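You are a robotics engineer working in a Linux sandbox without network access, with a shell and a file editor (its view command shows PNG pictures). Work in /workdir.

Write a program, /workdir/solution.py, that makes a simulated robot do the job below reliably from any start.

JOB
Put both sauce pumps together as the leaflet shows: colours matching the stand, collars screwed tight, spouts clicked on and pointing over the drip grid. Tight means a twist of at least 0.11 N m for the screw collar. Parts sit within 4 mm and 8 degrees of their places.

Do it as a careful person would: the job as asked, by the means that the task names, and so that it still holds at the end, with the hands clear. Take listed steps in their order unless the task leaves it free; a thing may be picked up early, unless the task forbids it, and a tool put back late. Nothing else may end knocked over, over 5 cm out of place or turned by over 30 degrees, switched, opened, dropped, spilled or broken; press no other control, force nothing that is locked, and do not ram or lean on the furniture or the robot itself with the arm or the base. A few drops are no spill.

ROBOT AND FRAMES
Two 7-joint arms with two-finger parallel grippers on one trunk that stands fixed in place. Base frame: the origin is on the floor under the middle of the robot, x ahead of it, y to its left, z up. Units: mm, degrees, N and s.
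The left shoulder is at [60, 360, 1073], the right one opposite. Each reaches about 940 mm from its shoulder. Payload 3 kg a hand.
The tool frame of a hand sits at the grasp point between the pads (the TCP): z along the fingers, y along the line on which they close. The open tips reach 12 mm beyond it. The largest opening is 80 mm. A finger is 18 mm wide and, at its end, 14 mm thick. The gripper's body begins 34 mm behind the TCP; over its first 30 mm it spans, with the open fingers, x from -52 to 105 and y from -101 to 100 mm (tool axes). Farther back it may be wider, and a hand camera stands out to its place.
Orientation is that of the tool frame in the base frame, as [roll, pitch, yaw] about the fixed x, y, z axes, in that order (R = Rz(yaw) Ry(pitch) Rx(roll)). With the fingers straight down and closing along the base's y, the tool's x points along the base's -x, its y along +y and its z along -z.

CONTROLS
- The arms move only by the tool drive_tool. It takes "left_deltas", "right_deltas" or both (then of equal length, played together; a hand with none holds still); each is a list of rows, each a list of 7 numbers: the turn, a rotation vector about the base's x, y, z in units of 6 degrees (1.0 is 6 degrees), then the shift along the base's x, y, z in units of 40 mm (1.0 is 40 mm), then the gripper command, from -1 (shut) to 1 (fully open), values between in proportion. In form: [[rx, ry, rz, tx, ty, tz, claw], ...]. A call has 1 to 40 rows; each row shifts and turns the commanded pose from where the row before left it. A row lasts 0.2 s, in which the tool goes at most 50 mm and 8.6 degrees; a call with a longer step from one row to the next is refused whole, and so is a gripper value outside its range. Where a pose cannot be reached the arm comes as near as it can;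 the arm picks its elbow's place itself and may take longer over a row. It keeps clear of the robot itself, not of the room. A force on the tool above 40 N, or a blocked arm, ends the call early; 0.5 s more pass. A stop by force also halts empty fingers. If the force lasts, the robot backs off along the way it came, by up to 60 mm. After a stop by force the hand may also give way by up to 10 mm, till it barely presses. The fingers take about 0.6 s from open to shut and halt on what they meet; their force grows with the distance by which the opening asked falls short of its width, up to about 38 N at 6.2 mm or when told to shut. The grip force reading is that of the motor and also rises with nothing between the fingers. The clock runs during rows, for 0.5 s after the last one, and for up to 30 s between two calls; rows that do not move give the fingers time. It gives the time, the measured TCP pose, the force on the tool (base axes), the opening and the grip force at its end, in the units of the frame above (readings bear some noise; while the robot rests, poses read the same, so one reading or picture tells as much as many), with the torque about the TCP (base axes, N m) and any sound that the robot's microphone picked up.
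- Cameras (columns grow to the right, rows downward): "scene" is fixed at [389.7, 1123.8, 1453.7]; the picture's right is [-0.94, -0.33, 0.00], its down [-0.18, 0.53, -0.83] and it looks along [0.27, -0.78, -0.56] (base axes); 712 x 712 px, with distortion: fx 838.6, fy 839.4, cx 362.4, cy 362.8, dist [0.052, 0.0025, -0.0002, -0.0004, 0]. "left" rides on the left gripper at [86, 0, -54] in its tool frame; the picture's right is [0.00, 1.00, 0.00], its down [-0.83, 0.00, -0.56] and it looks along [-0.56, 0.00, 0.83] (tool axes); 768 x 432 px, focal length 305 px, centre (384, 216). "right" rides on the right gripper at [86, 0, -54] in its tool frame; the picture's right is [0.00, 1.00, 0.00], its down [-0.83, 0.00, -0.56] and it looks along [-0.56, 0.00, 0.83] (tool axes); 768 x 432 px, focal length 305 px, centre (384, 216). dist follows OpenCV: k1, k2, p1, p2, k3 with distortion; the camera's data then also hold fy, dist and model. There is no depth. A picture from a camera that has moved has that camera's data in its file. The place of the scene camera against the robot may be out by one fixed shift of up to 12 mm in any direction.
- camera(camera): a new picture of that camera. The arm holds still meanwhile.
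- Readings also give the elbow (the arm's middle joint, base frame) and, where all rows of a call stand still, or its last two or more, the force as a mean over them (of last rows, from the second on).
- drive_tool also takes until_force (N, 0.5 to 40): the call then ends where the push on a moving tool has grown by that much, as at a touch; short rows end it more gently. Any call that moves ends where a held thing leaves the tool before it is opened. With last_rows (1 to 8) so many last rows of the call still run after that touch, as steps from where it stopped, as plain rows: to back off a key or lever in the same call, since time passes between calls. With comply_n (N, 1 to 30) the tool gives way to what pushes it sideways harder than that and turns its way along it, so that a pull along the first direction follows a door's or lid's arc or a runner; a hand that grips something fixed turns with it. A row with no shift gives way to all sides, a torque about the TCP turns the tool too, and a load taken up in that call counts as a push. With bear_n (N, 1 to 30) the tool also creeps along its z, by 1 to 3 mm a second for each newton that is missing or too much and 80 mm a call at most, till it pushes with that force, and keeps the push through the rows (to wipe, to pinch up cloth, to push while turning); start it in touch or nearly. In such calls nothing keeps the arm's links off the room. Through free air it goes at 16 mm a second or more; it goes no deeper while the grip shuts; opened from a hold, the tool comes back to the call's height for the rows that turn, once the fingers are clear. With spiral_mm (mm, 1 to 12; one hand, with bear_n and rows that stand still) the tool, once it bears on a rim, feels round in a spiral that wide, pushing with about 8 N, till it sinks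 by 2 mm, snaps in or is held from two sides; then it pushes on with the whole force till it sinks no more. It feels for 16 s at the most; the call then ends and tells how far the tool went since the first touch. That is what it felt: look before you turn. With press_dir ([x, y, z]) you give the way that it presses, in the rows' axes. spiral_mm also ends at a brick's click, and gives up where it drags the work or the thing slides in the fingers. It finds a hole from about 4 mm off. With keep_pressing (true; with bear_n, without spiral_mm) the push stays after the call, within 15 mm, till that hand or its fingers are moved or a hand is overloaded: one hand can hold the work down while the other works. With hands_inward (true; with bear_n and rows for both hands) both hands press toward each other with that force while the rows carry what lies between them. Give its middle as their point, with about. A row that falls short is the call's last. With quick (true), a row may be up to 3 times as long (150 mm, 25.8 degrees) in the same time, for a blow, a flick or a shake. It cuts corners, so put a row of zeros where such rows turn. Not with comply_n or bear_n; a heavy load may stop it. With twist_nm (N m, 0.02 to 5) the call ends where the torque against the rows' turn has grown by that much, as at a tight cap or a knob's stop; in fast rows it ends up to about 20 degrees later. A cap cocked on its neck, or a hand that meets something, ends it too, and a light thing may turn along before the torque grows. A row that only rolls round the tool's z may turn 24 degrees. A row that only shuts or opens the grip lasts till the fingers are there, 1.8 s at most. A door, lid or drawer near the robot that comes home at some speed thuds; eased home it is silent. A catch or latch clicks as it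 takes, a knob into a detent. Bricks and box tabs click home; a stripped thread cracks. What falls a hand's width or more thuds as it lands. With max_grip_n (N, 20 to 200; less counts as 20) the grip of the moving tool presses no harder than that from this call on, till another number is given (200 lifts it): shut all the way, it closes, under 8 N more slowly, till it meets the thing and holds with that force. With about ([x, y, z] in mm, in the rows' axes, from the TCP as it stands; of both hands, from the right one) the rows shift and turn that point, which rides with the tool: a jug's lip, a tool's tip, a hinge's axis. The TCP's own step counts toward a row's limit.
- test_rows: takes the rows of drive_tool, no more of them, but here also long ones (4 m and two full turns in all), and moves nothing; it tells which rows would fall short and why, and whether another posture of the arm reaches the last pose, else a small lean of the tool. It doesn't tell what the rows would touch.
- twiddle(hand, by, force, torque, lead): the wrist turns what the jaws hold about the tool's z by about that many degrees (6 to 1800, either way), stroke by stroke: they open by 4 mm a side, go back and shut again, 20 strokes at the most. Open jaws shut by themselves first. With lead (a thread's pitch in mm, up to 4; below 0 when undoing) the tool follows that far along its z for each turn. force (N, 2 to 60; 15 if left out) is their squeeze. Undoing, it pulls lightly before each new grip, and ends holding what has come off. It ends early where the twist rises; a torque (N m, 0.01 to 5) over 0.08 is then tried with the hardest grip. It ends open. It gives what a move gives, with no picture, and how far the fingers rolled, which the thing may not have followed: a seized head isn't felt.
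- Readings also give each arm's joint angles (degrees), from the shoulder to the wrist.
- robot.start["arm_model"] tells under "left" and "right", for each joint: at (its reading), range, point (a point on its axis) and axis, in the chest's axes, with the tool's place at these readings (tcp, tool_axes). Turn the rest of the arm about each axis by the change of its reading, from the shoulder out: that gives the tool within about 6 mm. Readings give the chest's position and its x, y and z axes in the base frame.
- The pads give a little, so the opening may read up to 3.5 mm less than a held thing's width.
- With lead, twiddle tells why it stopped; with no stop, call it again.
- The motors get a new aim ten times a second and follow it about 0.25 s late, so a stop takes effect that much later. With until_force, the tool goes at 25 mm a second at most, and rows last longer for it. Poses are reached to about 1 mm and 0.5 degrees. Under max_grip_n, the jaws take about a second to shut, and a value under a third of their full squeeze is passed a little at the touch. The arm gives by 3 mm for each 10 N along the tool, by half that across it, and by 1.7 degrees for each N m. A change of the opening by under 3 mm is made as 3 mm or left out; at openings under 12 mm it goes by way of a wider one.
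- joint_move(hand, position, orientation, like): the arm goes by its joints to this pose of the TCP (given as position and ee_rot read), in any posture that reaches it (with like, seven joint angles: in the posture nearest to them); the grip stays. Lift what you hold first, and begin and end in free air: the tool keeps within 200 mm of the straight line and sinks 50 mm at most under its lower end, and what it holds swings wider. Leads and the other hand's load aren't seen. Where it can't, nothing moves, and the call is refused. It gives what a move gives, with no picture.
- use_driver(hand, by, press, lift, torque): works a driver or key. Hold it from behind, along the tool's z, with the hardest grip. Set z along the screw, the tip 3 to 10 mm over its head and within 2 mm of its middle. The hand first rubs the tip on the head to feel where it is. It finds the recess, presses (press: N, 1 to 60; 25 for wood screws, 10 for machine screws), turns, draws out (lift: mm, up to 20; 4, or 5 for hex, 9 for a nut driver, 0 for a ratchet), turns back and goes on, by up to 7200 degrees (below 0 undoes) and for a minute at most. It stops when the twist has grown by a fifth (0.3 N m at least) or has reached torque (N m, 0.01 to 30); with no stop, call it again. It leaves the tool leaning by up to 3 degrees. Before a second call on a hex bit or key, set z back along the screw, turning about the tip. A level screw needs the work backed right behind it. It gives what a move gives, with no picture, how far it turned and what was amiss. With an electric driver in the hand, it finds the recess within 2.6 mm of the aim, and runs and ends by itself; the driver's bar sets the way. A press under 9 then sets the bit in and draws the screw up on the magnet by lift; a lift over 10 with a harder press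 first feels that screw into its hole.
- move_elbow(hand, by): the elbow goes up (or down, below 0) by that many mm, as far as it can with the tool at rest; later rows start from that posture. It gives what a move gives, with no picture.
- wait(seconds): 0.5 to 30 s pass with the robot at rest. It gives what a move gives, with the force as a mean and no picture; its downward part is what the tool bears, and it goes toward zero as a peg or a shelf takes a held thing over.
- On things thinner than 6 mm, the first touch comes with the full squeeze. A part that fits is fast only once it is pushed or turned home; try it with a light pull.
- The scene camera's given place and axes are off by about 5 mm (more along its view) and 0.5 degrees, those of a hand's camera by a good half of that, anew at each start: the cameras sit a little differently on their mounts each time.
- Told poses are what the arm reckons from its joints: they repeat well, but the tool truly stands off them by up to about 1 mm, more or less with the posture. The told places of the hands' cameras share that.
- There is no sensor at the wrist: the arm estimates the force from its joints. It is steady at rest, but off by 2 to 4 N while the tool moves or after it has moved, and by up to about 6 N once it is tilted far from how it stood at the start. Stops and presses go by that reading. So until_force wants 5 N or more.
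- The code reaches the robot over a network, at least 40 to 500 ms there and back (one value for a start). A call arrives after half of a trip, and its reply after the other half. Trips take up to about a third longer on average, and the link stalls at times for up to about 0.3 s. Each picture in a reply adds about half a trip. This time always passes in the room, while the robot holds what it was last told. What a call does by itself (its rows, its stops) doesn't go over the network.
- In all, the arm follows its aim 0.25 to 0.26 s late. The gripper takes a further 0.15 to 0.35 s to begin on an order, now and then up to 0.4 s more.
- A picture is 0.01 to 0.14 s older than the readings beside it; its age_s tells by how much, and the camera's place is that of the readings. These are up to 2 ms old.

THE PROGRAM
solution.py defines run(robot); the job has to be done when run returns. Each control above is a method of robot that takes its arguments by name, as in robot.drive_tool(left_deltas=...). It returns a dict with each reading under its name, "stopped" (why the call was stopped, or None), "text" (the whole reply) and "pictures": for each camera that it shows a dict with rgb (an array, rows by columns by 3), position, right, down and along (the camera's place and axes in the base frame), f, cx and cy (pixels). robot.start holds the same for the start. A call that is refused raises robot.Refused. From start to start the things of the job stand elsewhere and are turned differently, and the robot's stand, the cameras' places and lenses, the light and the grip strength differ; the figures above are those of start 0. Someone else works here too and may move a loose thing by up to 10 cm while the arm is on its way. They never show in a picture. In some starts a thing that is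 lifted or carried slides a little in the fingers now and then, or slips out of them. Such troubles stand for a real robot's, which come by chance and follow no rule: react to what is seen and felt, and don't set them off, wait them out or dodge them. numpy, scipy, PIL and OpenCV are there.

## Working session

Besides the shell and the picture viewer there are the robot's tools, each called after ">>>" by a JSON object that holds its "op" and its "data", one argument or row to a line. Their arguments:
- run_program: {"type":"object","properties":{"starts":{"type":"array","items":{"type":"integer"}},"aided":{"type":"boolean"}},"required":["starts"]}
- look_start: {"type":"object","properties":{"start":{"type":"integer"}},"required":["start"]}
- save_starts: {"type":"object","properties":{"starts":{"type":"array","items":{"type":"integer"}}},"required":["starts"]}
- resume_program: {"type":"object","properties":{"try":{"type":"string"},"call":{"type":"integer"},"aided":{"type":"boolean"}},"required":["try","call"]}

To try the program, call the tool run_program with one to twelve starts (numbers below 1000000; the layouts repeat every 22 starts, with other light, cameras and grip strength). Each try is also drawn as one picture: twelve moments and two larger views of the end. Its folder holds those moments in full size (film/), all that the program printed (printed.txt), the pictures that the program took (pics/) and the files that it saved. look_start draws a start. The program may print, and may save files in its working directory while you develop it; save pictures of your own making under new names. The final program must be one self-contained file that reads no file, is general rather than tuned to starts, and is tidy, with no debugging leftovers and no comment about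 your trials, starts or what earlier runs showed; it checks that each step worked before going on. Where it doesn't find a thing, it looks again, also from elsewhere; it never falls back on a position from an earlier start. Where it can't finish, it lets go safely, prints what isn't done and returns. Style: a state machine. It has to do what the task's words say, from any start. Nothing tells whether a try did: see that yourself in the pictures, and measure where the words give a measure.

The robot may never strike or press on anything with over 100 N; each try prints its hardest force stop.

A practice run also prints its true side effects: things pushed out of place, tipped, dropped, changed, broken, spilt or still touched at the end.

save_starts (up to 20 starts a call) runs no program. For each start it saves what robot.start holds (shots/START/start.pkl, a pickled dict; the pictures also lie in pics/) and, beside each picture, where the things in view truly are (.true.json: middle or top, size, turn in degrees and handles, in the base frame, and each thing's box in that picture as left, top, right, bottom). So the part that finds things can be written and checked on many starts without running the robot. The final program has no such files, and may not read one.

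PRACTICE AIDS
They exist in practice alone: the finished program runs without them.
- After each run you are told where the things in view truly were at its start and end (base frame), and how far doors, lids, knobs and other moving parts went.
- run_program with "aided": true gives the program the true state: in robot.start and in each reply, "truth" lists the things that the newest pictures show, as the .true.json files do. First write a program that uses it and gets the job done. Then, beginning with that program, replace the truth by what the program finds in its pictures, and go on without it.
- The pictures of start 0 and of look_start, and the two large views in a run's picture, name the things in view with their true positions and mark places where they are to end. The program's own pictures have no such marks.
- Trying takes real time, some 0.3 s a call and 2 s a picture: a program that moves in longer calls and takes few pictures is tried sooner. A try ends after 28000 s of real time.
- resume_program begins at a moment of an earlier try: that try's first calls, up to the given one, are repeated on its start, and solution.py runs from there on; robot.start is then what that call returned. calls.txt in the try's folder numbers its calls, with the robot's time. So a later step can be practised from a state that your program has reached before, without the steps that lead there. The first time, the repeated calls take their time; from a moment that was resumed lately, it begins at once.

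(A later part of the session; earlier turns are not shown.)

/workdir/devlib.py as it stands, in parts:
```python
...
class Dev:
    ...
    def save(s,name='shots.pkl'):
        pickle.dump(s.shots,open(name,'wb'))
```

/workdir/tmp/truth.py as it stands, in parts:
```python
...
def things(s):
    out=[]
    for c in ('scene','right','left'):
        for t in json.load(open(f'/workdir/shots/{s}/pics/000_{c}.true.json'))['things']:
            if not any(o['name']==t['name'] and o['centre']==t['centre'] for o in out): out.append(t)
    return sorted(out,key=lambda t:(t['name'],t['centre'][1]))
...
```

View /workdir/tmp/a.png

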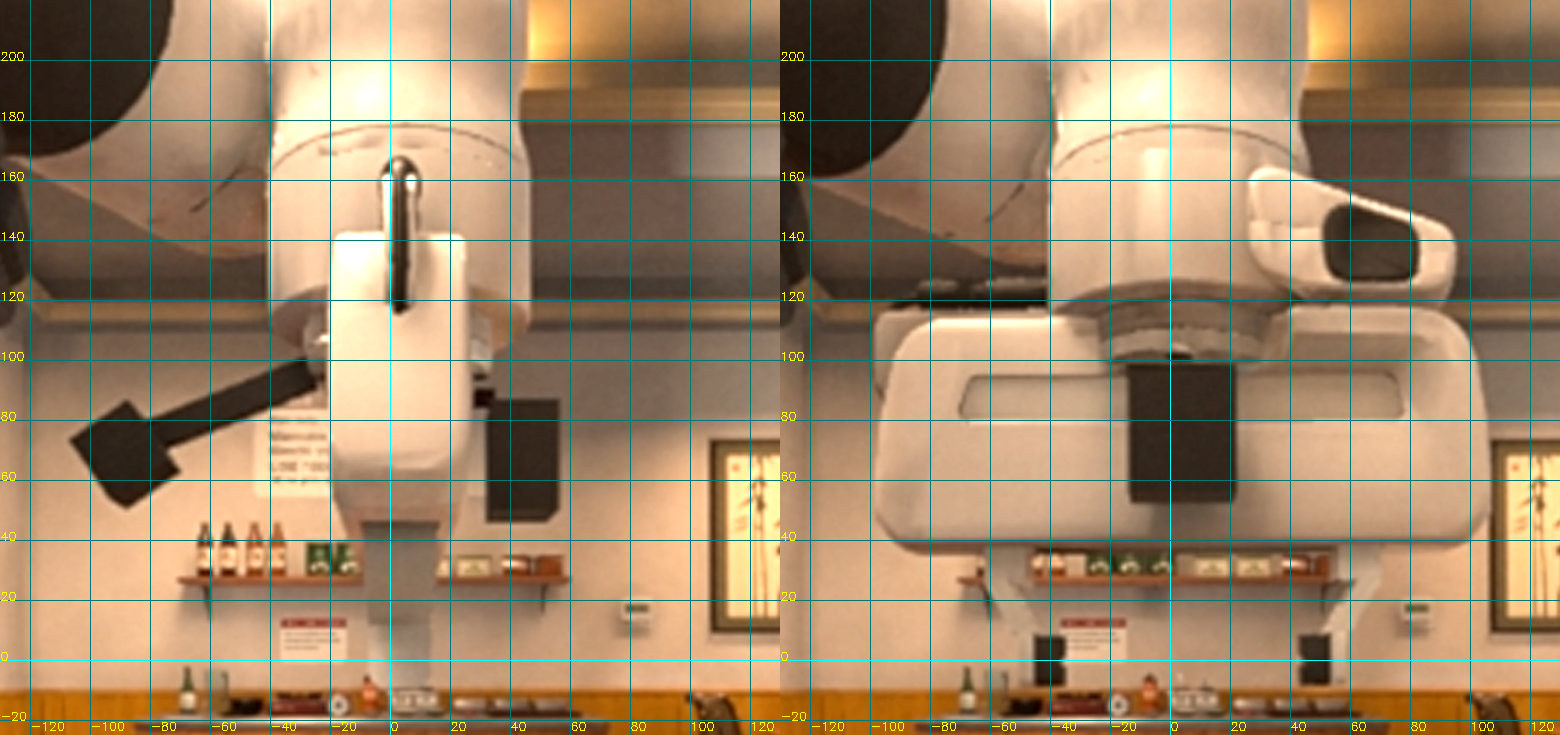

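```bash
cd /workdir
mkdir -p src; cat > src/a_head.py <<'E'
"""Assembles two sauce pumps on their stand with a two-armed robot."""
import itertools

import cv2
import numpy as np
from scipy import ndimage
from scipy.spatial.transform import Rotation

X, Y, Z = np.eye(3)
HANDS = ("left", "right")
E
cat > src/b_geometry.py <<'E'


# --------------------------------------------------------------------------
# Poses and convex solids
# --------------------------------------------------------------------------

def unit(v):
    v = np.asarray(v, float)
    return v / np.maximum(np.linalg.norm(v, axis=-1, keepdims=True), 1e-12)


def turn(axis, degrees):
    return Rotation.from_rotvec(np.asarray(axis, float) * degrees, degrees=True).as_matrix()


def rotation_vector(matrix):
    return Rotation.from_matrix(matrix).as_rotvec(degrees=True)


def angle_between(a, b):
    return float(np.degrees(np.arccos(np.clip(unit(a) @ unit(b), -1, 1))))


def align(a, b):
    """The smallest rotation that takes direction a to direction b."""
    return turn(unit(np.cross(a, b)), angle_between(a, b))


def heading(v):
    return float(np.degrees(np.arctan2(v[1], v[0])))


def wrap(degrees):
    return (degrees + 180) % 360 - 180


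def across(axis):
    u = unit(np.cross(axis, X if abs(axis[0]) < 0.9 else Y))
    return u, np.cross(axis, u)


class Pose:
    def __init__(self, position=(0, 0, 0), rotation=np.eye(3)):
        self.p = np.array(position, float)
        self.R = np.array(rotation, float)

    def __matmul__(self, other):
        return Pose(self(other.p), self.R @ other.R)

    def __call__(self, points):
        return np.asarray(points, float) @ self.R.T + self.p

    def local(self, points):
        return (np.asarray(points, float) - self.p) @ self.R

    def inverse(self):
        return Pose(-self.R.T @ self.p, self.R.T)

    def shifted(self, shift):
        return Pose(self.p + shift, self.R)

    def turned(self, rotation, about):
        return Pose(about + rotation @ (self.p - about), rotation @ self.R)

    @property
    def axis(self):
        return self.R[:, 2]


def line(a, b, step):
    """Evenly spaced samples of a straight edge: rows of point and tangent."""
    a, b = np.asarray(a, float), np.asarray(b, float)
    count = max(2, round(np.linalg.norm(b - a) / step + 0.01))
    share = (np.arange(count)[:, None] + 0.75) / (count + 0.5)
    return np.hstack([a + share * (b - a), np.tile(unit(b - a), (count, 1))])


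def polygon(corners, step):
    return np.vstack([line(a, b, step) for a, b in zip(corners, np.roll(corners, -1, 0))])


def rectangle(x, y, z, step):
    return polygon([(x[0], y[0], z), (x[1], y[0], z), (x[1], y[1], z), (x[0], y[1], z)], step)


def circle(centre, axis, radius, step):
    u, v = across(axis)
    angles = np.linspace(0, 2 * np.pi, max(10, round(2 * np.pi * radius / step)), endpoint=False)[:, None]
    return np.hstack([centre + radius * (np.cos(angles) * u + np.sin(angles) * v),
                      np.cos(angles) * v - np.sin(angles) * u])


class Solid:
    """A convex body, bounded by the planes normals . p <= offsets."""

    def __init__(self, normals, corners):
        self.normals = unit(normals)
        self.corners = np.asarray(corners, float)
        self.offsets = (self.corners @ self.normals.T).max(0)

    def distance(self, points):
        return (points @ self.normals.T - self.offsets).max(-1)

    def hides(self, eye, points, grow):
        room = self.offsets + grow - self.normals @ eye
        rate = (points - eye) @ self.normals.T
        share = room / np.where(np.abs(rate) < 1e-9, 1e-9, rate)
        enter = np.where(rate < -1e-9, share, 0).max(1)
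        leave = np.where(rate >= -1e-9, share, 1).min(1)
        return np.maximum(enter, 0) < np.minimum(leave, 1)

    def edges(self, step):
        return np.zeros((0, 6))

    def limbs(self, eye, step):
        """The outlines of curved faces, which depend on the eye's place."""
        return np.zeros((0, 6))


class Box(Solid):
    def __init__(self, x, y, z):
        self.spans = x, y, z
        super().__init__(np.vstack([np.eye(3), -np.eye(3)]), list(itertools.product(x, y, z)))

    def edges(self, step):
        x, y, z = self.spans
        return np.vstack([rectangle(x, y, level, step) for level in z]
                         + [line((a, b, z[0]), (a, b, z[1]), step) for a in x for b in y])


class Round(Solid):
    """A cylinder or the frustum of a cone, between two points or two heights."""

    def __init__(self, start, end, radius, end_radius=None, rims=(0, 1)):
        self.ends = [np.array(e, float) if np.ndim(e) else e * Z for e in (start, end)]
        self.radii = radius, radius if end_radius is None else end_radius
        self.rims = rims
        self.axis = unit(self.ends[1] - self.ends[0])
        self.slope = (self.radii[0] - self.radii[1]) / np.linalg.norm(self.ends[1] - self.ends[0])
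        u, v = across(self.axis)
        angles = np.radians(np.arange(0, 360, 11.25))[:, None]
        spokes = np.cos(angles) * u + np.sin(angles) * v
        super().__init__(np.vstack([spokes[1::2] + self.slope * self.axis, self.axis, -self.axis]),
                         np.vstack([e + r * spokes[::2] for e, r in zip(self.ends, self.radii)]))

    def edges(self, step):
        return np.vstack([np.zeros((0, 6))]
                         + [circle(self.ends[i], self.axis, self.radii[i], step) for i in self.rims])

    def limbs(self, eye, step):
        offset = eye - self.ends[0]
        height = offset @ self.axis
        radial = offset - height * self.axis
        cosine = (self.radii[0] - self.slope * height) / max(np.linalg.norm(radial), 1e-6)
        if abs(cosine) >= 1:
            return np.zeros((0, 6))
        u = unit(radial)
        v = np.cross(self.axis, u) * np.sqrt(1 - cosine ** 2)
        return np.vstack([line(self.ends[0] + self.radii[0] * s, self.ends[1] + self.radii[1] * s, step)
                          for s in (cosine * u + v, cosine * u - v)])


class Sphere(Solid):
    def __init__(self, centre, radius):
        self.centre, self.radius = np.array(centre, float), radius
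        spokes = unit([s for s in itertools.product((-1, 0, 1), repeat=3) if any(s)])
        super().__init__(spokes, self.centre + radius * spokes)
        self.offsets -= 0.12 * radius

    def distance(self, points):
        return np.linalg.norm(points - self.centre, axis=-1) - self.radius

    def limbs(self, eye, step):
        sine = self.radius / np.linalg.norm(eye - self.centre)
        toward = unit(eye - self.centre)
        return circle(self.centre + self.radius * sine * toward, toward,
                      self.radius * np.sqrt(1 - sine ** 2), step)


class Shape:
    """A thing's solids, and the further edges (marks) that show on their faces."""

    def __init__(self, solids, step, marks=(), plain=()):
        self.solids = list(solids) + list(plain)
        self.outlined = list(solids)
        self.step = step
        self.edges = np.vstack([s.edges(step) for s in solids] + list(marks))
        self.corners = np.vstack([s.corners for s in self.solids])
        self.middle = (self.corners.min(0) + self.corners.max(0)) / 2
        self.radius = np.linalg.norm(self.corners - self.middle, axis=1).max()

    def distance(self, points):
        return np.min([s.distance(points) for s in self.solids], 0)

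    def hides(self, eye, points, grow):
        rays = unit(points - eye)
        near = np.linalg.norm(np.cross(rays, self.middle - eye), axis=1) < self.radius + 2 * abs(grow)
        hidden = np.zeros(len(points), bool)
        if near.any():
            hidden[near] = np.any([s.hides(eye, points[near], grow) for s in self.solids], 0)
        return hidden

    def outline(self, eye):
        """The edge samples that an eye (in the thing's frame) can see."""
        samples = np.vstack([self.edges] + [s.limbs(eye, self.step) for s in self.outlined])
        return samples[~self.hides(eye, samples[:, :3], -0.12)]
E
cat > tmp/dims.py <<'E'
import sys,pickle
exec(open('/workdir/src/a_head.py').read()); exec(open('/workdir/src/b_geometry.py').read())
from scipy.optimize import least_squares
from PIL import Image
np.set_printoptions(precision=2,suppress=True,linewidth=170)
def sym(a): return (-a/2,a/2)
D=dict(
 rack=dict(w=330,l=290,ax=100,ay=-60,aw=36,ai=28,ah=84,bx=0,by=-88,bw=14,bi=9,bh=13,cx=0,cy=0,cw=24,ci=17,ch=20,dx=0,dy=88,dw=26,di=19,dh=20),
 jar=dict(w=56,l=70,h=90,t=2),
 stand=dict(w=190,y0=-36,y1=70,h=50,f=-70,th=4,tw=190,px=45,pw=60,p0=-24,p1=52,s0=-36,s1=-26,sa=8,sb=82),
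 barrel=dict(tr=4,t1=24,b0=28,br=12,pl0=76,plw=50,pll=64,p0=82,p1=91,nr=14,n1=106,bore=9.5,w=56,l=70),
 collar=dict(r=18.5,h=19,hole=5.5),
 plunger=dict(r=8.5,h=12,sr=4.5,s1=61,top=63,tr=3),
 spring=dict(r=8,h=34), ball=dict(r=7),
 spout=dict(r=14,h=22,nz=15,nr=4,ny=55,ey=65,ez=5),
)
def build(k,d):
    g=type('o',(),d)
    if k=='rack':
        so=[Box(sym(g.w),sym(g.l),(0,8))];m=[]
        for c in 'abcd':
            x,y,w,i,h=[d[c+s] for s in 'xywih']
            so.append(Box((x-w/2,x+w/2),(y-w/2,y+w/2),(8,h)));m.append(rectangle((x-i/2,x+i/2),(y-i/2,y+i/2),h,4))
        return Shape(so,4,m)
    if k=='jar': return Shape([Box(sym(g.w),sym(g.l),(0,g.h))],4,[rectangle(sym(g.w-2*g.t),sym(g.l-2*g.t),g.h,4)])
    if k=='stand':
        m=[rectangle((s*g.px-g.pw/2,s*g.px+g.pw/2),(g.p0,g.p1),g.h,4) for s in (1,-1)]+[rectangle((s*g.sa,s*g.sb),(g.s0,g.s1),g.h+.01,4) for s in (1,-1)]
        return Shape([Box(sym(g.w),(g.y0,g.y1),(0,g.h)),Box(sym(g.tw),(g.f,g.y0),(0,g.th))],4,m)
    if k=='barrel': return Shape([Round(0,g.t1,g.tr),Round(g.t1,g.b0,g.tr,g.br,rims=(1,)),Round(g.b0,g.pl0,g.br,rims=()),Box(sym(g.plw),sym(g.pll),(g.pl0,g.p0)),Box(sym(g.w),sym(g.l),(g.p0,g.p1)),Round(g.p1,g.n1,g.nr,rims=(1,))],2,[circle(g.n1*Z,Z,g.bore,2)])
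    if k=='collar': return Shape([Round(0,g.h,g.r)],2,[circle(g.h*Z,Z,g.hole,2)])
    if k=='plunger': return Shape([Round(0,g.h,g.r),Round(g.h,g.s1,g.sr,rims=(1,)),Round(g.s1,g.top,g.sr,g.tr,rims=(1,))],2)
    if k=='spring': return Shape([Round(0,g.h,g.r)],2)
    if k=='ball': return Shape([Sphere((0,0,7),g.r)],2)
    if k=='spout': return Shape([Round(0,g.h,g.r),Round((0,-12,g.nz),(0,-g.ny,g.nz),g.nr,rims=()),Round((0,-g.ny,g.nz),(0,-g.ey,g.ez),g.nr,rims=(1,))],2)
def P(x,y,z,yaw): return Pose((x,y,z),turn(Z,yaw))
B=[['rack',P(764,530,740,-1)],['jar',P(821,635,748,16)],['stand',P(677,211,740,101)],['barrel',P(946,378,740,-170)],['collar',P(669,421,748,0)],['plunger',P(691,356,740,0)],['spring',P(613,457,748,0)],['ball',P(736,669,748,0)],['spout',P(725,564,748,-44)@Pose((0,26.5,0))]]
S=[s['pic'] for s in pickle.load(open('/workdir/runs/004_start0/shots.pkl','rb')) if s['tag']!='fing']+[s['pic'] for s in pickle.load(open('/workdir/runs/003_start0/shots.pkl','rb')) if s['cam']=='left']
def campose(p): 
    R=np.stack([p['right'],p['down'],p['along']],1); u,_,v=np.linalg.svd(R); return Pose(p['position'],u@v)
CAM=[campose(p) for p in S]
def tw(v): return Pose(v[3:],Rotation.from_rotvec(v[:3],degrees=True).as_matrix())
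def proj(c,Pw):
    q=c.local(Pw); return np.stack([384+305*q[:,0]/q[:,2]-.5,216+305*q[:,1]/q[:,2]-.5],1),q[:,2]
IM=[cv2.GaussianBlur(np.sqrt(p['rgb'].astype('f4')+4),(0,0),0.7) for p in S]
fm=np.zeros((432,768),'u1')
for s in (0,1):
    pts=np.array([(95,432),(130,390),(195,345),(222,296),(278,296),(284,330),(268,378),(240,378),(200,432)])
    if s: pts=np.stack([772-pts[:,0],pts[:,1]],1)
    cv2.fillPoly(fm,[pts],1)
def allpts(sh,eye): return np.vstack([sh.edges]+[s.limbs(eye,sh.step) for s in sh.outlined])
def search(im,uv,n,w):
    o=np.arange(-w-1,w+1.01,.5); t=np.stack([-n[:,1],n[:,0]],1); prof=0
    for k in (-1.5,0,1.5):
        q=uv[:,None]+o[None,:,None]*n[:,None]+k*t[:,None]
        prof=prof+cv2.remap(im,q[...,0].astype('f4'),q[...,1].astype('f4'),cv2.INTER_CUBIC)/3
    g=np.linalg.norm(prof[:,2:]-prof[:,:-2],axis=2); o=o[1:-1]
    pk=(g[:,1:-1]>=g[:,:-2])&(g[:,1:-1]>g[:,2:])
    sc=np.where(pk,np.minimum(g[:,1:-1],1)*np.exp(-.5*(o[1:-1]/(.6*w))**2),0); i=sc.argmax(1)+1; r=np.arange(len(i))
    a,b,c=g[r,i-1],g[r,i],g[r,i+1]
    return o[i]+.25*(a-c)/np.minimum(a-2*b+c,-1e-6),np.where(sc.max(1)>0,b,0)
state=dict(mount=np.zeros(6),view=np.zeros((len(S),6)))
def cam(i): return CAM[i]@tw(state['mount'])@tw(state['view'][i])
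def match(bi,w):
    k,pose=B[bi]; sh=build(k,D[k]); out=[]; shapes=[build(kk,D[kk]) for kk,_ in B]
    for i in range(len(S)):
        c=cam(i); eye=pose.local(c.p); e=allpts(sh,eye); Pw=pose(e[:,:3]); uv,z=proj(c,Pw)
        ok=(z>30)&(uv[:,0]>6)&(uv[:,0]<762)&(uv[:,1]>6)&(uv[:,1]<426)
        if not ok.any(): continue
        ok[ok]&=fm[uv[ok,1].astype(int),uv[ok,0].astype(int)]==0
        ok&=~sh.hides(eye,e[:,:3],-.12)
        for j,(kk,pp) in enumerate(B):
            if j!=bi: ok&=~shapes[j].hides(pp.local(c.p),pp.local(Pw),1.5 if kk!='rack' else -.5)
        if ok.sum()<5: continue
        t=unit(proj(c,pose(e[:,:3]+.1*e[:,3:]))[0]-uv); n=np.stack([-t[:,1],t[:,0]],1)
        idx=np.nonzero(ok)[0]; o,g=search(IM[i],uv[idx],n[idx],w); good=g>.1
        out.append((i,idx[good],n[idx][good],(uv[idx]+o[:,None]*n[idx])[good],np.minimum(g[good]/.5,1),len(e),eye))
    return out
def overlay(ids,out,box=None,k=2):
    ims=[]
    for i in ids:
        im=cv2.resize(S[i]['rgb'],None,fx=k,fy=k,interpolation=cv2.INTER_CUBIC); c=cam(i)
        for kk,pose in B:
            e=build(kk,D[kk]).outline(pose.local(c.p)); uv,z=proj(c,pose(e[:,:3]))
            for u in ((uv[z>20]+.5)*k).astype(int): cv2.circle(im,tuple(int(a) for a in u),1,(0,255,255),-1)
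        ims.append(im)
    Image.fromarray(np.vstack(ims)).save(out)
if __name__=='__main__': overlay([1,28-1],'/workdir/tmp/a.png')
E
python3 tmp/dims.py
```

```text
(no output)
```

View /workdir/tmp/a.png

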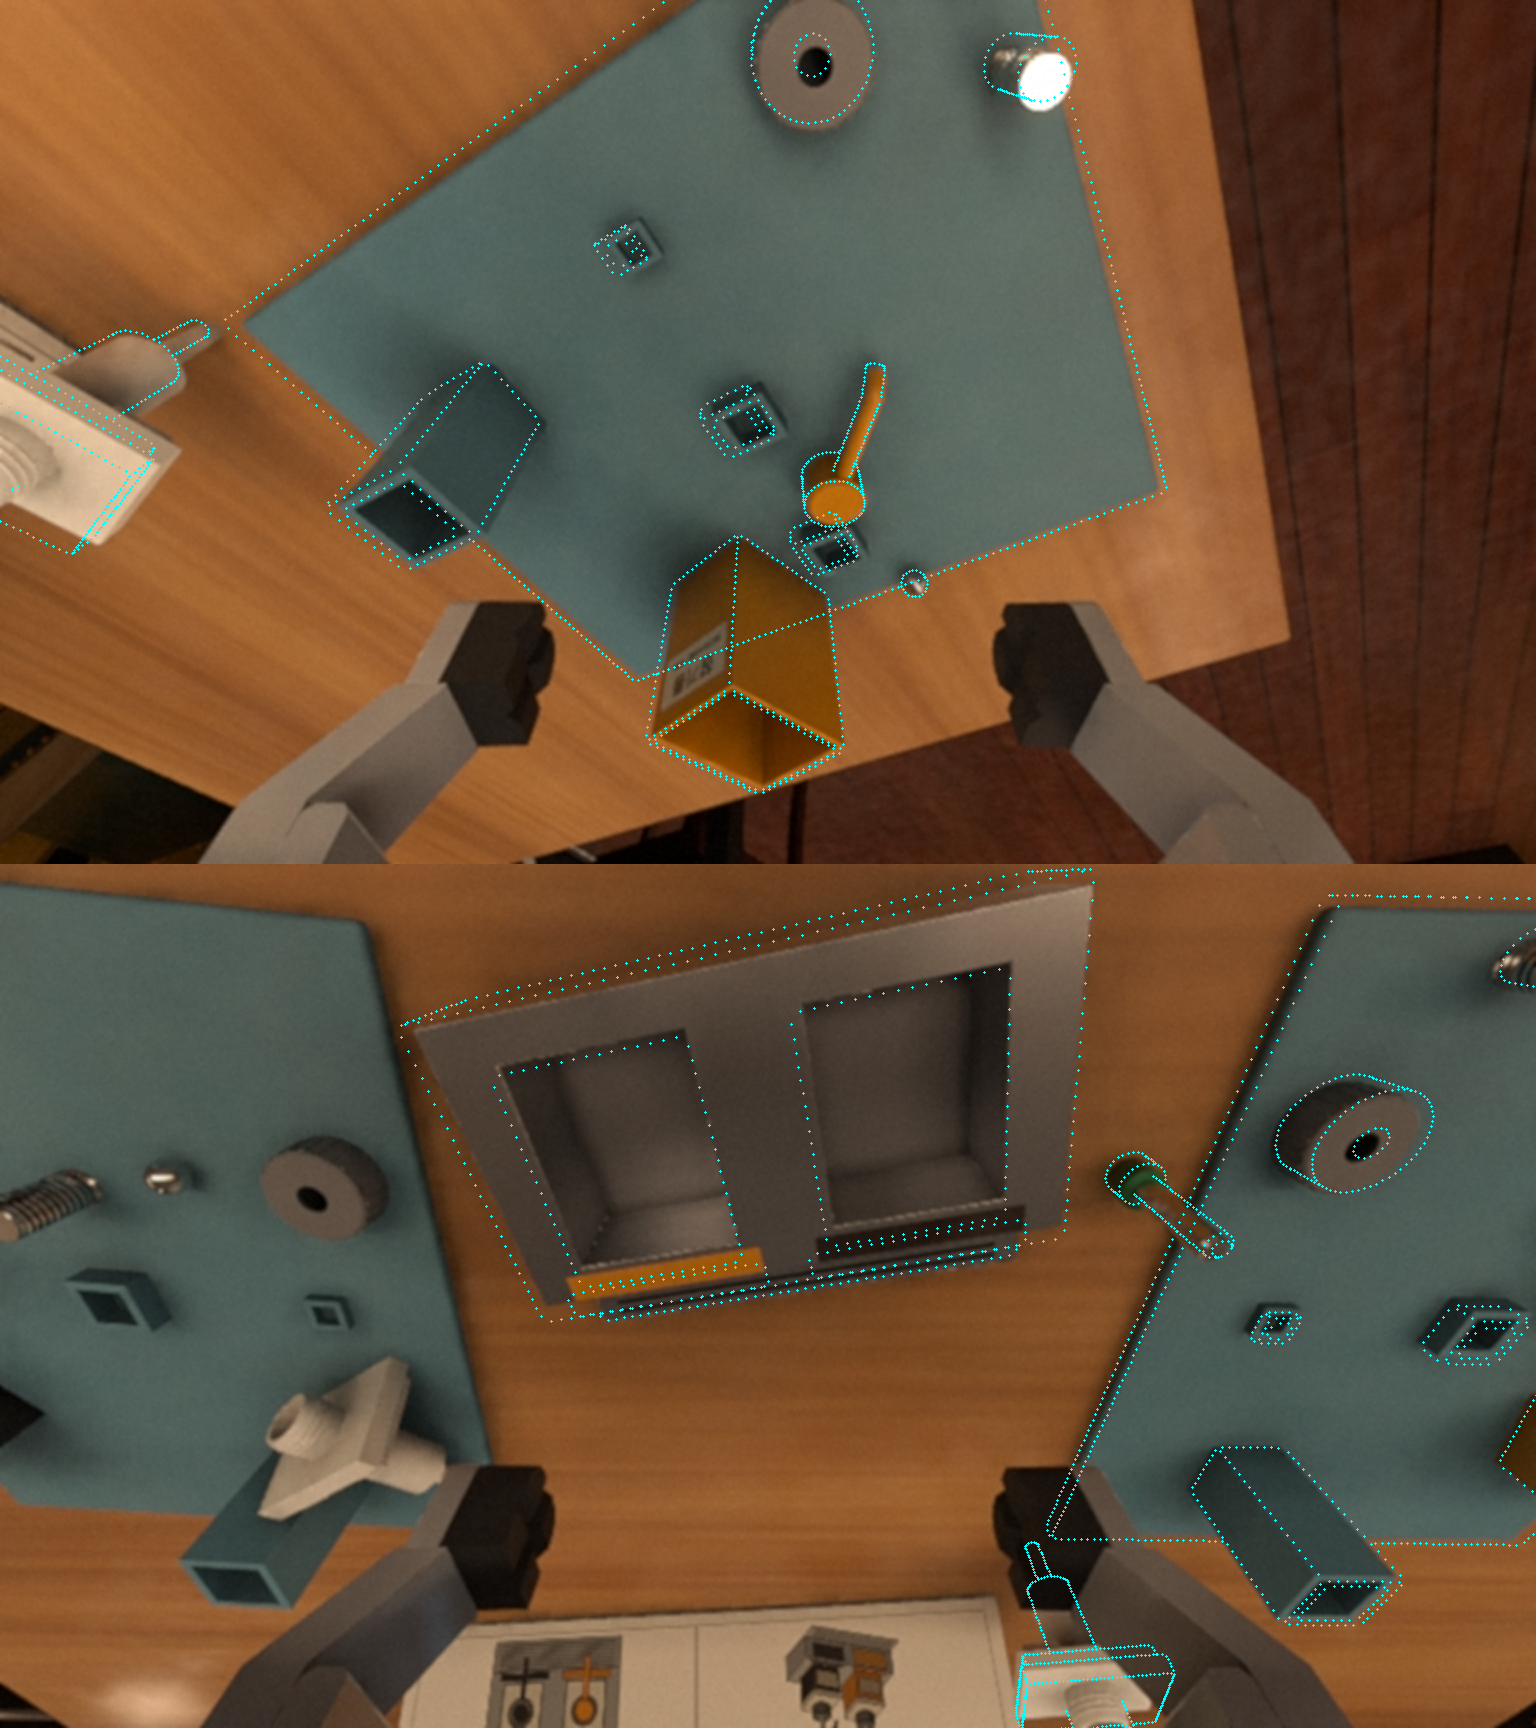

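```bash
cd /workdir; cat > tmp/dims2.py <<'E'
exec(open('/workdir/tmp/dims.py').read().replace("if __name__","if 0 and __name__"))
D['stand'].update(y0=-30,y1=70,p0=-18,p1=54,s0=-30,s1=-20,pw=59)
D['rack'].update(bx=-6,cx=-6,dx=-6,ch=19,dh=19,dw=27)
fixed={'rack':['w','l'],'jar':['w','l','h'],'stand':['w','h','y1'],'barrel':['w','l','n1','pl0','plw','pll'],'collar':[],'plunger':[],'spring':[],'ball':[],'spout':[]}
D0={k:dict(v) for k,v in D.items()}; B0=[b[1] for b in B]
def step(w,dims):
    names=[(k,n) for k in D for n in D[k] if n not in fixed[k]] if dims else []
    nb=len(B); nv=len(S); N=6+6*nv+3*nb+len(names); H=np.zeros((N,N)); b=np.zeros(N); st=[]
    for bi,(k,pose) in enumerate(B):
        sh=build(k,D[k]); alt=[(6+6*nv+3*nb+j,build(k,{**D[k],n:D[k][n]+1e-4})) for j,(kk,n) in enumerate(names) if kk==k]; rs=[]
        for i,idx,n,tgt,wt,ne,eye in match(bi,w):
            if len(idx)<3: continue
            c=cam(i); e=allpts(sh,eye)[idx,:3]; Pw=pose(e); uv,z=proj(c,Pw); r=((tgt-uv)*n).sum(1); q=c.local(Pw)
            gc=305/z[:,None]*np.stack([n[:,0],n[:,1],-(n*q[:,:2]).sum(1)/z],1); g=gc@c.R.T
            J=np.zeros((len(r),N)); jc=-np.hstack([np.radians(np.cross(q,gc)),gc]); J[:,:6]=jc; J[:,6+6*i:12+6*i]=jc
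            o=6+6*nv+3*bi; J[:,o:o+2]=g[:,:2]; J[:,o+2]=np.radians(np.cross(Pw-pose.p,g))[:,2]
            for col,s2 in alt:
                e2=allpts(s2,eye)
                if len(e2)==ne: J[:,col]=((pose(e2[idx,:3])-Pw)*g).sum(1)/1e-4
            W=wt/(1+(r/(.2*w))**2); H+=J.T@(J*W[:,None]); b+=J.T@(W*r); rs+=list(r)
        st.append(f'{k}:{np.median(np.abs(rs)):.2f}')
    pr=np.r_[[1/.5**2]*3,[1/4**2]*3,np.tile([1/.03**2]*3+[1/.2**2]*3,nv),[1]*3*nb,[1]*len(names)]
    cur=np.r_[state['mount'],state['view'].ravel(),np.zeros(3*nb+len(names))]
    x=np.linalg.solve(H+np.diag(pr),b-pr*cur)
    state['mount']+=x[:6]; state['view']+=x[6:6+6*nv].reshape(-1,6)
    for bi in range(nb):
        o=6+6*nv+3*bi; p=B[bi][1]; B[bi][1]=Pose(p.p+[x[o],x[o+1],0],turn(Z,x[o+2])@p.R)
    for j,(k,n) in enumerate(names): D[k][n]+=x[6+6*nv+3*nb+j]
    print(w,state['mount'],' '.join(st),flush=True)
for w,dm in [(10,0),(10,0),(8,0),(6,0),(6,1),(5,1),(5,1),(4,1),(4,1),(3,1),(3,1),(3,1),(2.5,1),(2.5,1),(2.5,1)]: step(w,dm)
for k in D: print(k,{n:round(float(v),2) for n,v in D[k].items()})
for (k,p),p0 in zip(B,B0): print(k,p.p,round(heading(p.R[:,0]),1),p.p-p0.p)
print(state['view'].std(0))
pickle.dump((D,[(k,p.p,p.R) for k,p in B],state),open('/workdir/tmp/dims.pkl','wb'))
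overlay([14,27],'/workdir/tmp/a.png')
E
time python3 tmp/dims2.py
```

```text
10 [-0.07  0.09  0.01 -0.5  -0.26 -2.29] rack:2.01 jar:1.91 stand:1.49 barrel:2.48 collar:2.06 plunger:1.77 spring:2.08 ball:2.97 spout:1.71
10 [-0.11  0.12  0.   -0.77 -0.42 -3.79] rack:1.47 jar:1.31 stand:1.17 barrel:2.16 collar:1.44 plunger:1.32 spring:1.55 ball:2.57 spout:1.12
8 [-0.12  0.13 -0.   -0.9  -0.45 -4.6 ] rack:1.07 jar:1.11 stand:1.05 barrel:1.88 collar:1.02 plunger:1.11 spring:1.21 ball:1.96 spout:0.84
6 [-0.12  0.12 -0.01 -0.89 -0.45 -5.03] rack:0.84 jar:0.98 stand:0.92 barrel:1.71 collar:0.84 plunger:0.93 spring:1.03 ball:1.56 spout:0.73
6 [-0.1   0.08 -0.01 -0.81 -0.39 -5.38] rack:0.75 jar:0.89 stand:0.92 barrel:1.59 collar:0.80 plunger:0.91 spring:1.01 ball:1.38 spout:0.68
5 [-0.06  0.07 -0.03 -0.82 -0.27 -5.64] rack:0.57 jar:0.83 stand:0.70 barrel:0.99 collar:0.55 plunger:0.66 spring:0.55 ball:0.94 spout:0.52
5 [-0.04  0.05 -0.04 -0.8  -0.2  -5.83] rack:0.49 jar:0.84 stand:0.60 barrel:0.47 collar:0.50 plunger:0.53 spring:0.53 ball:0.77 spout:0.47
4 [-0.03  0.04 -0.04 -0.8  -0.19 -5.9 ] rack:0.44 jar:0.83 stand:0.53 barrel:0.35 collar:0.48 plunger:0.46 spring:0.51 ball:0.70 spout:0.45
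4 [-0.03  0.04 -0.05 -0.8  -0.17 -5.96] rack:0.43 jar:0.84 stand:0.50 barrel:0.34 collar:0.47 plunger:0.43 spring:0.51 ball:0.63 spout:0.43
3 [-0.03  0.04 -0.05 -0.82 -0.16 -5.95] rack:0.40 jar:0.83 stand:0.48 barrel:0.32 collar:0.46 plunger:0.41 spring:0.49 ball:0.52 spout:0.41
3 [-0.03  0.04 -0.05 -0.83 -0.16 -5.96] rack:0.40 jar:0.83 stand:0.48 barrel:0.31 collar:0.47 plunger:0.40 spring:0.51 ball:0.49 spout:0.41
3 [-0.03  0.04 -0.05 -0.83 -0.15 -5.96] rack:0.39 jar:0.84 stand:0.47 barrel:0.31 collar:0.46 plunger:0.39 spring:0.50 ball:0.48 spout:0.40
2.5 [-0.03  0.04 -0.06 -0.84 -0.14 -5.94] rack:0.38 jar:0.80 stand:0.46 barrel:0.30 collar:0.45 plunger:0.38 spring:0.48 ball:0.47 spout:0.40
2.5 [-0.02  0.04 -0.06 -0.85 -0.13 -5.93] rack:0.38 jar:0.79 stand:0.46 barrel:0.30 collar:0.47 plunger:0.36 spring:0.48 ball:0.46 spout:0.40
2.5 [-0.02  0.04 -0.06 -0.86 -0.12 -5.93] rack:0.37 jar:0.80 stand:0.45 barrel:0.29 collar:0.47 plunger:0.36 spring:0.48 ball:0.46 spout:0.40
rack {'w': 330.0, 'l': 290.0, 'ax': 100.5, 'ay': -60.45, 'aw': 36.76, 'ai': 28.54, 'ah': 84.07, 'bx': -6.54, 'by': -89.04, 'bw': 13.03, 'bi': 7.4, 'bh': 13.85, 'cx': -4.91, 'cy': -0.13, 'cw': 25.71, 'ci': 17.59, 'ch': 19.78, 'dx': -6.81, 'dy': 88.32, 'dw': 23.42, 'di': 23.39, 'dh': 21.63}
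jar {'w': 56.0, 'l': 70.0, 'h': 90.0, 't': 2.3}
stand {'w': 190.0, 'y0': -30.02, 'y1': 70.0, 'h': 50.0, 'f': -68.69, 'th': 6.56, 'tw': 190.18, 'px': 46.14, 'pw': 57.22, 'p0': -19.58, 'p1': 55.53, 's0': -30.23, 's1': -19.57, 'sa': 10.26, 'sb': 82.36}
barrel {'tr': 4.58, 't1': 27.83, 'b0': 34.07, 'br': 13.24, 'pl0': 76.0, 'plw': 50.0, 'pll': 64.0, 'p0': 78.44, 'p1': 87.95, 'nr': 13.06, 'n1': 106.0, 'bore': 9.72, 'w': 56.0, 'l': 70.0}
collar {'r': 18.29, 'h': 18.68, 'hole': 4.82}
plunger {'r': 8.22, 'h': 15.77, 'sr': 4.85, 's1': 61.68, 'top': 63.57, 'tr': 3.6}
spring {'r': 7.41, 'h': 34.05}
ball {'r': 6.85}
spout {'r': 13.92, 'h': 20.38, 'nz': 15.8, 'nr': 3.74, 'ny': 57.86, 'ey': 63.99, 'ez': 6.68}
rack [763.86 531.25 740.  ] -1.1 [-0.14  1.25  0.  ]
jar [821.43 636.84 748.  ] 16.3 [0.43 1.84 0.  ]
stand [675.86 210.91 740.  ] 100.5 [-1.14 -0.09  0.  ]
barrel [945.81 378.2  740.  ] -169.8 [-0.19  0.2   0.  ]
collar [668.36 421.49 748.  ] -0.0 [-0.64  0.49  0.  ]
plunger [690.29 356.39 740.  ] 0.0 [-0.71  0.39  0.  ]
spring [611.84 457.61 748.  ] -0.0 [-1.16  0.61  0.  ]
ball [735.42 670.42 748.  ] -0.0 [-0.58  1.42  0.  ]
spout [742.78 585.05 748.  ] -43.5 [-0.63  1.99  0.  ]
[0.02 0.04 0.02 0.36 0.28 0.34]
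real	0m20.124s
user	0m28.783s
sys	0m0.290s
```

View /workdir/tmp/a.png

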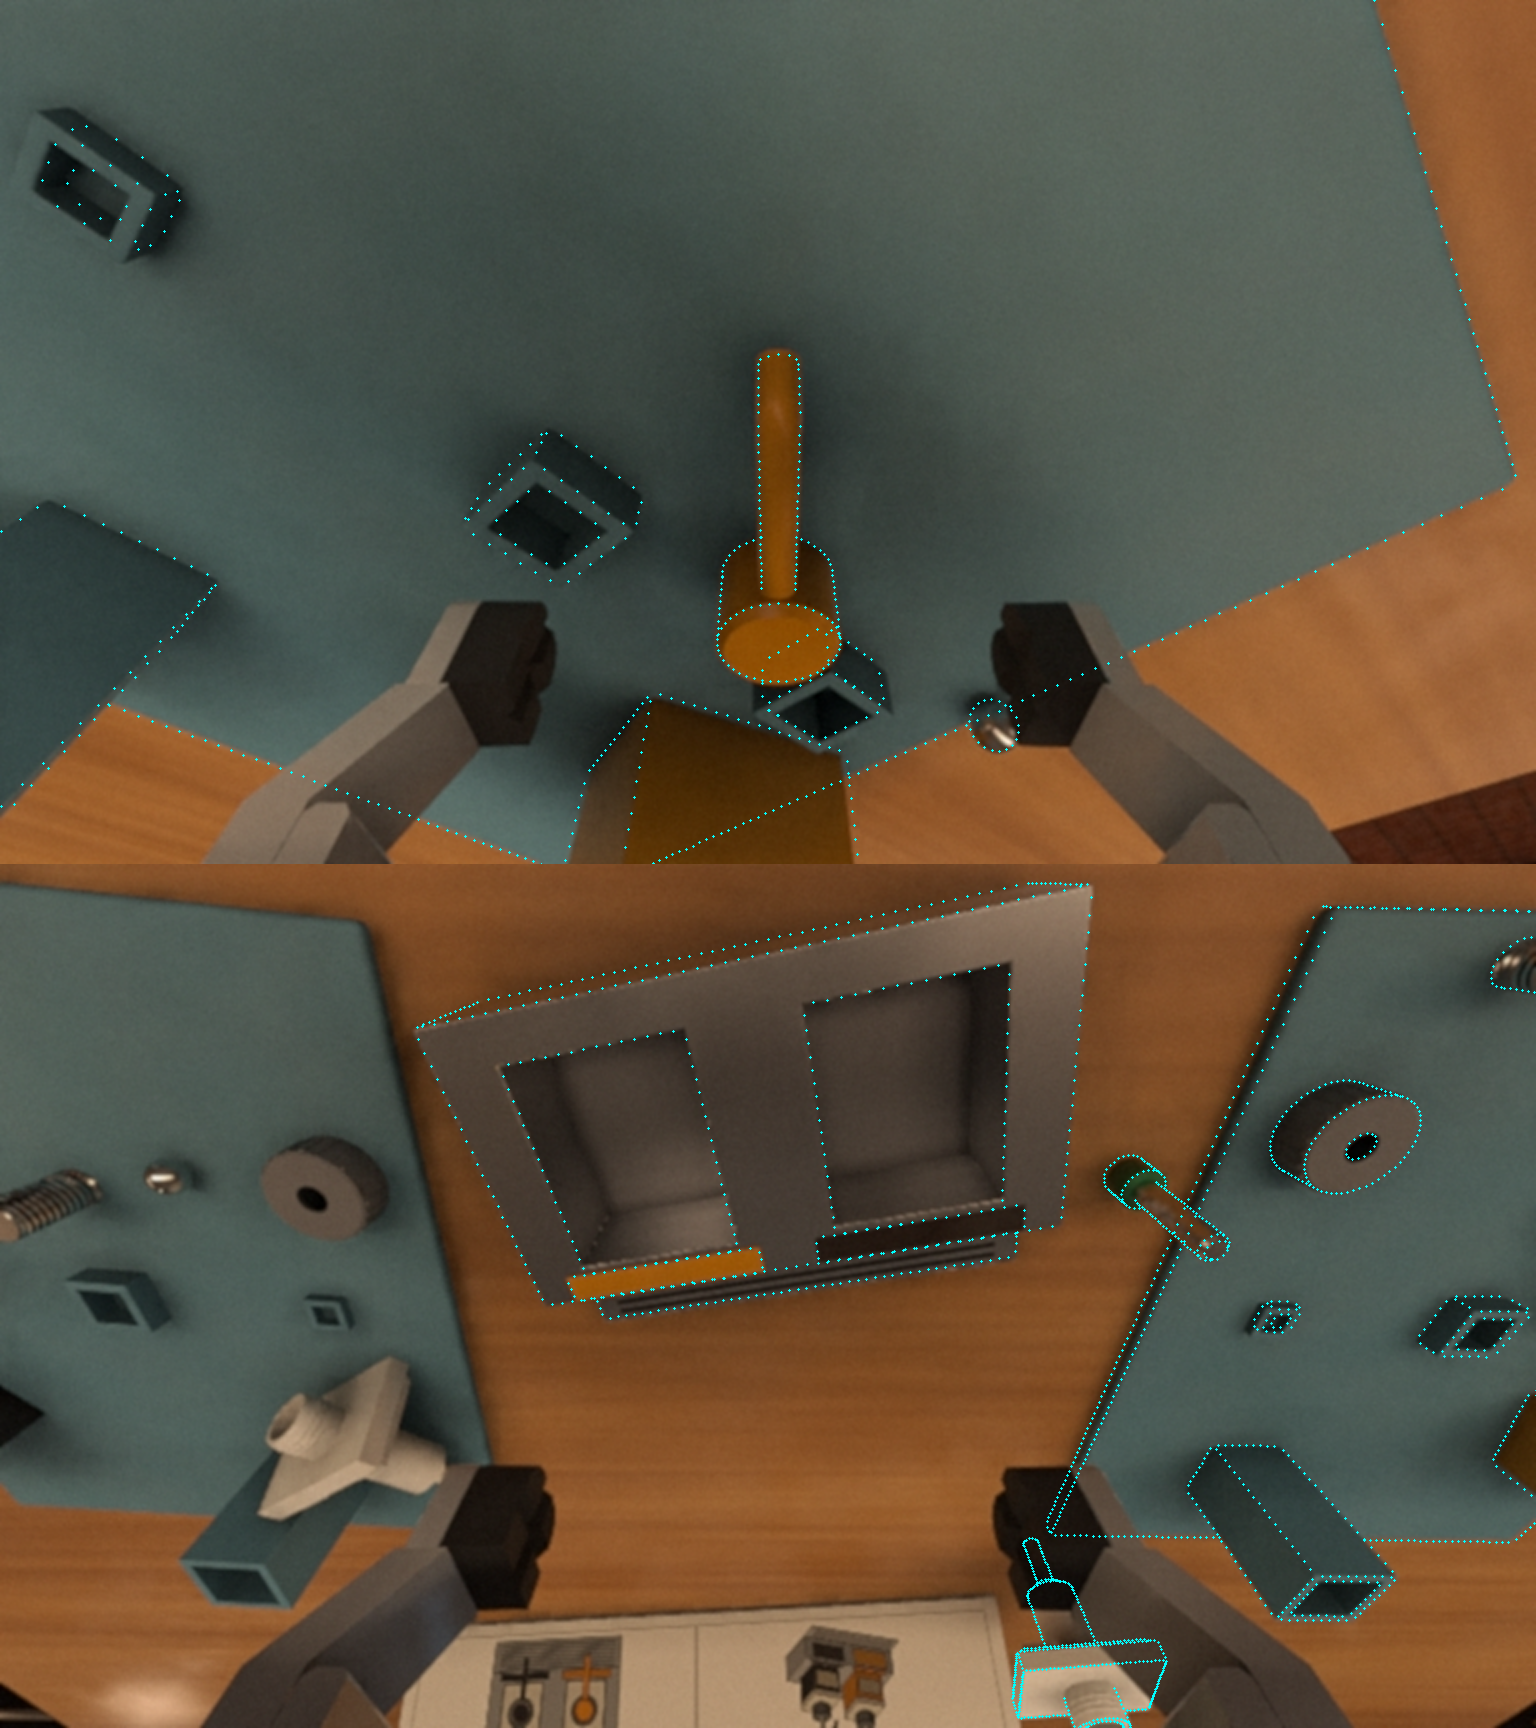

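```bash
cd /workdir; cat > tmp/dims3.py <<'E'
exec(open('/workdir/tmp/dims.py').read().replace("if __name__","if 0 and __name__"))
D,Bs,state=pickle.load(open('/workdir/tmp/dims.pkl','rb')); B=[[k,Pose(p,R)] for k,p,R in Bs]
def rect(i,pose,x,y,z,k,grid=10,gain=1.5):
    xs=np.arange(x[0],x[1],1/k); ys=np.arange(y[1],y[0],-1/k); XX,YY=np.meshgrid(xs,ys)
    uv,_=proj(cam(i),pose(np.stack([XX.ravel(),YY.ravel(),0*XX.ravel()+z],1)))
    im=cv2.remap(S[i]['rgb'],uv[:,0].reshape(XX.shape).astype('f4'),uv[:,1].reshape(XX.shape).astype('f4'),cv2.INTER_CUBIC)
    im=np.clip(im*gain,0,255).astype('u1')
    for a in range(int(np.ceil(x[0]/grid)*grid),int(x[1]),grid):
        cv2.putText(im,str(a),(int((a-x[0])*k)-8,12),0,.35,(255,255,0))
        for b in range(int(np.ceil(y[0]/grid)*grid),int(y[1]),grid):
            cv2.circle(im,(int((a-x[0])*k),int((y[1]-b)*k)),1,(0,255,255),-1)
    for b in range(int(np.ceil(y[0]/grid)*grid),int(y[1]),grid): cv2.putText(im,str(b),(0,int((y[1]-b)*k)+4),0,.35,(255,255,0))
    return im
if __name__=='__main__':
    st=B[2][1]; rk=B[0][1]
    M=Image.new('RGB',(1600,1500))
    M.paste(Image.fromarray(rect(27,st,(-100,100),(-35,75),50,4)),(0,0))
    M.paste(Image.fromarray(rect(28,st,(-100,100),(-35,75),50,4)),(800,0))
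    M.paste(Image.fromarray(rect(29,st,(-100,100),(-35,75),50,4,gain=1)),(0,440))
    M.paste(Image.fromarray(rect(30,st,(-100,100),(-35,75),50,4,gain=1)),(800,440))
    M.paste(Image.fromarray(rect(14,rk,(-25,15),(-108,-68),14,10,5,2)),(0,880))
    M.paste(Image.fromarray(rect(14,rk,(-25,15),(-20,20),20,10,5,2)),(400,880))
    M.paste(Image.fromarray(rect(13,rk,(-25,15),(68,108),20,10,5,2)),(800,880))
    M.paste(Image.fromarray(rect(19,B[3][1],(-20,20),(-20,20),106,10,5,1.2)),(1200,880))
    M.save('/workdir/tmp/a.png')
E
python3 tmp/dims3.py
```

```text
(no output)
```

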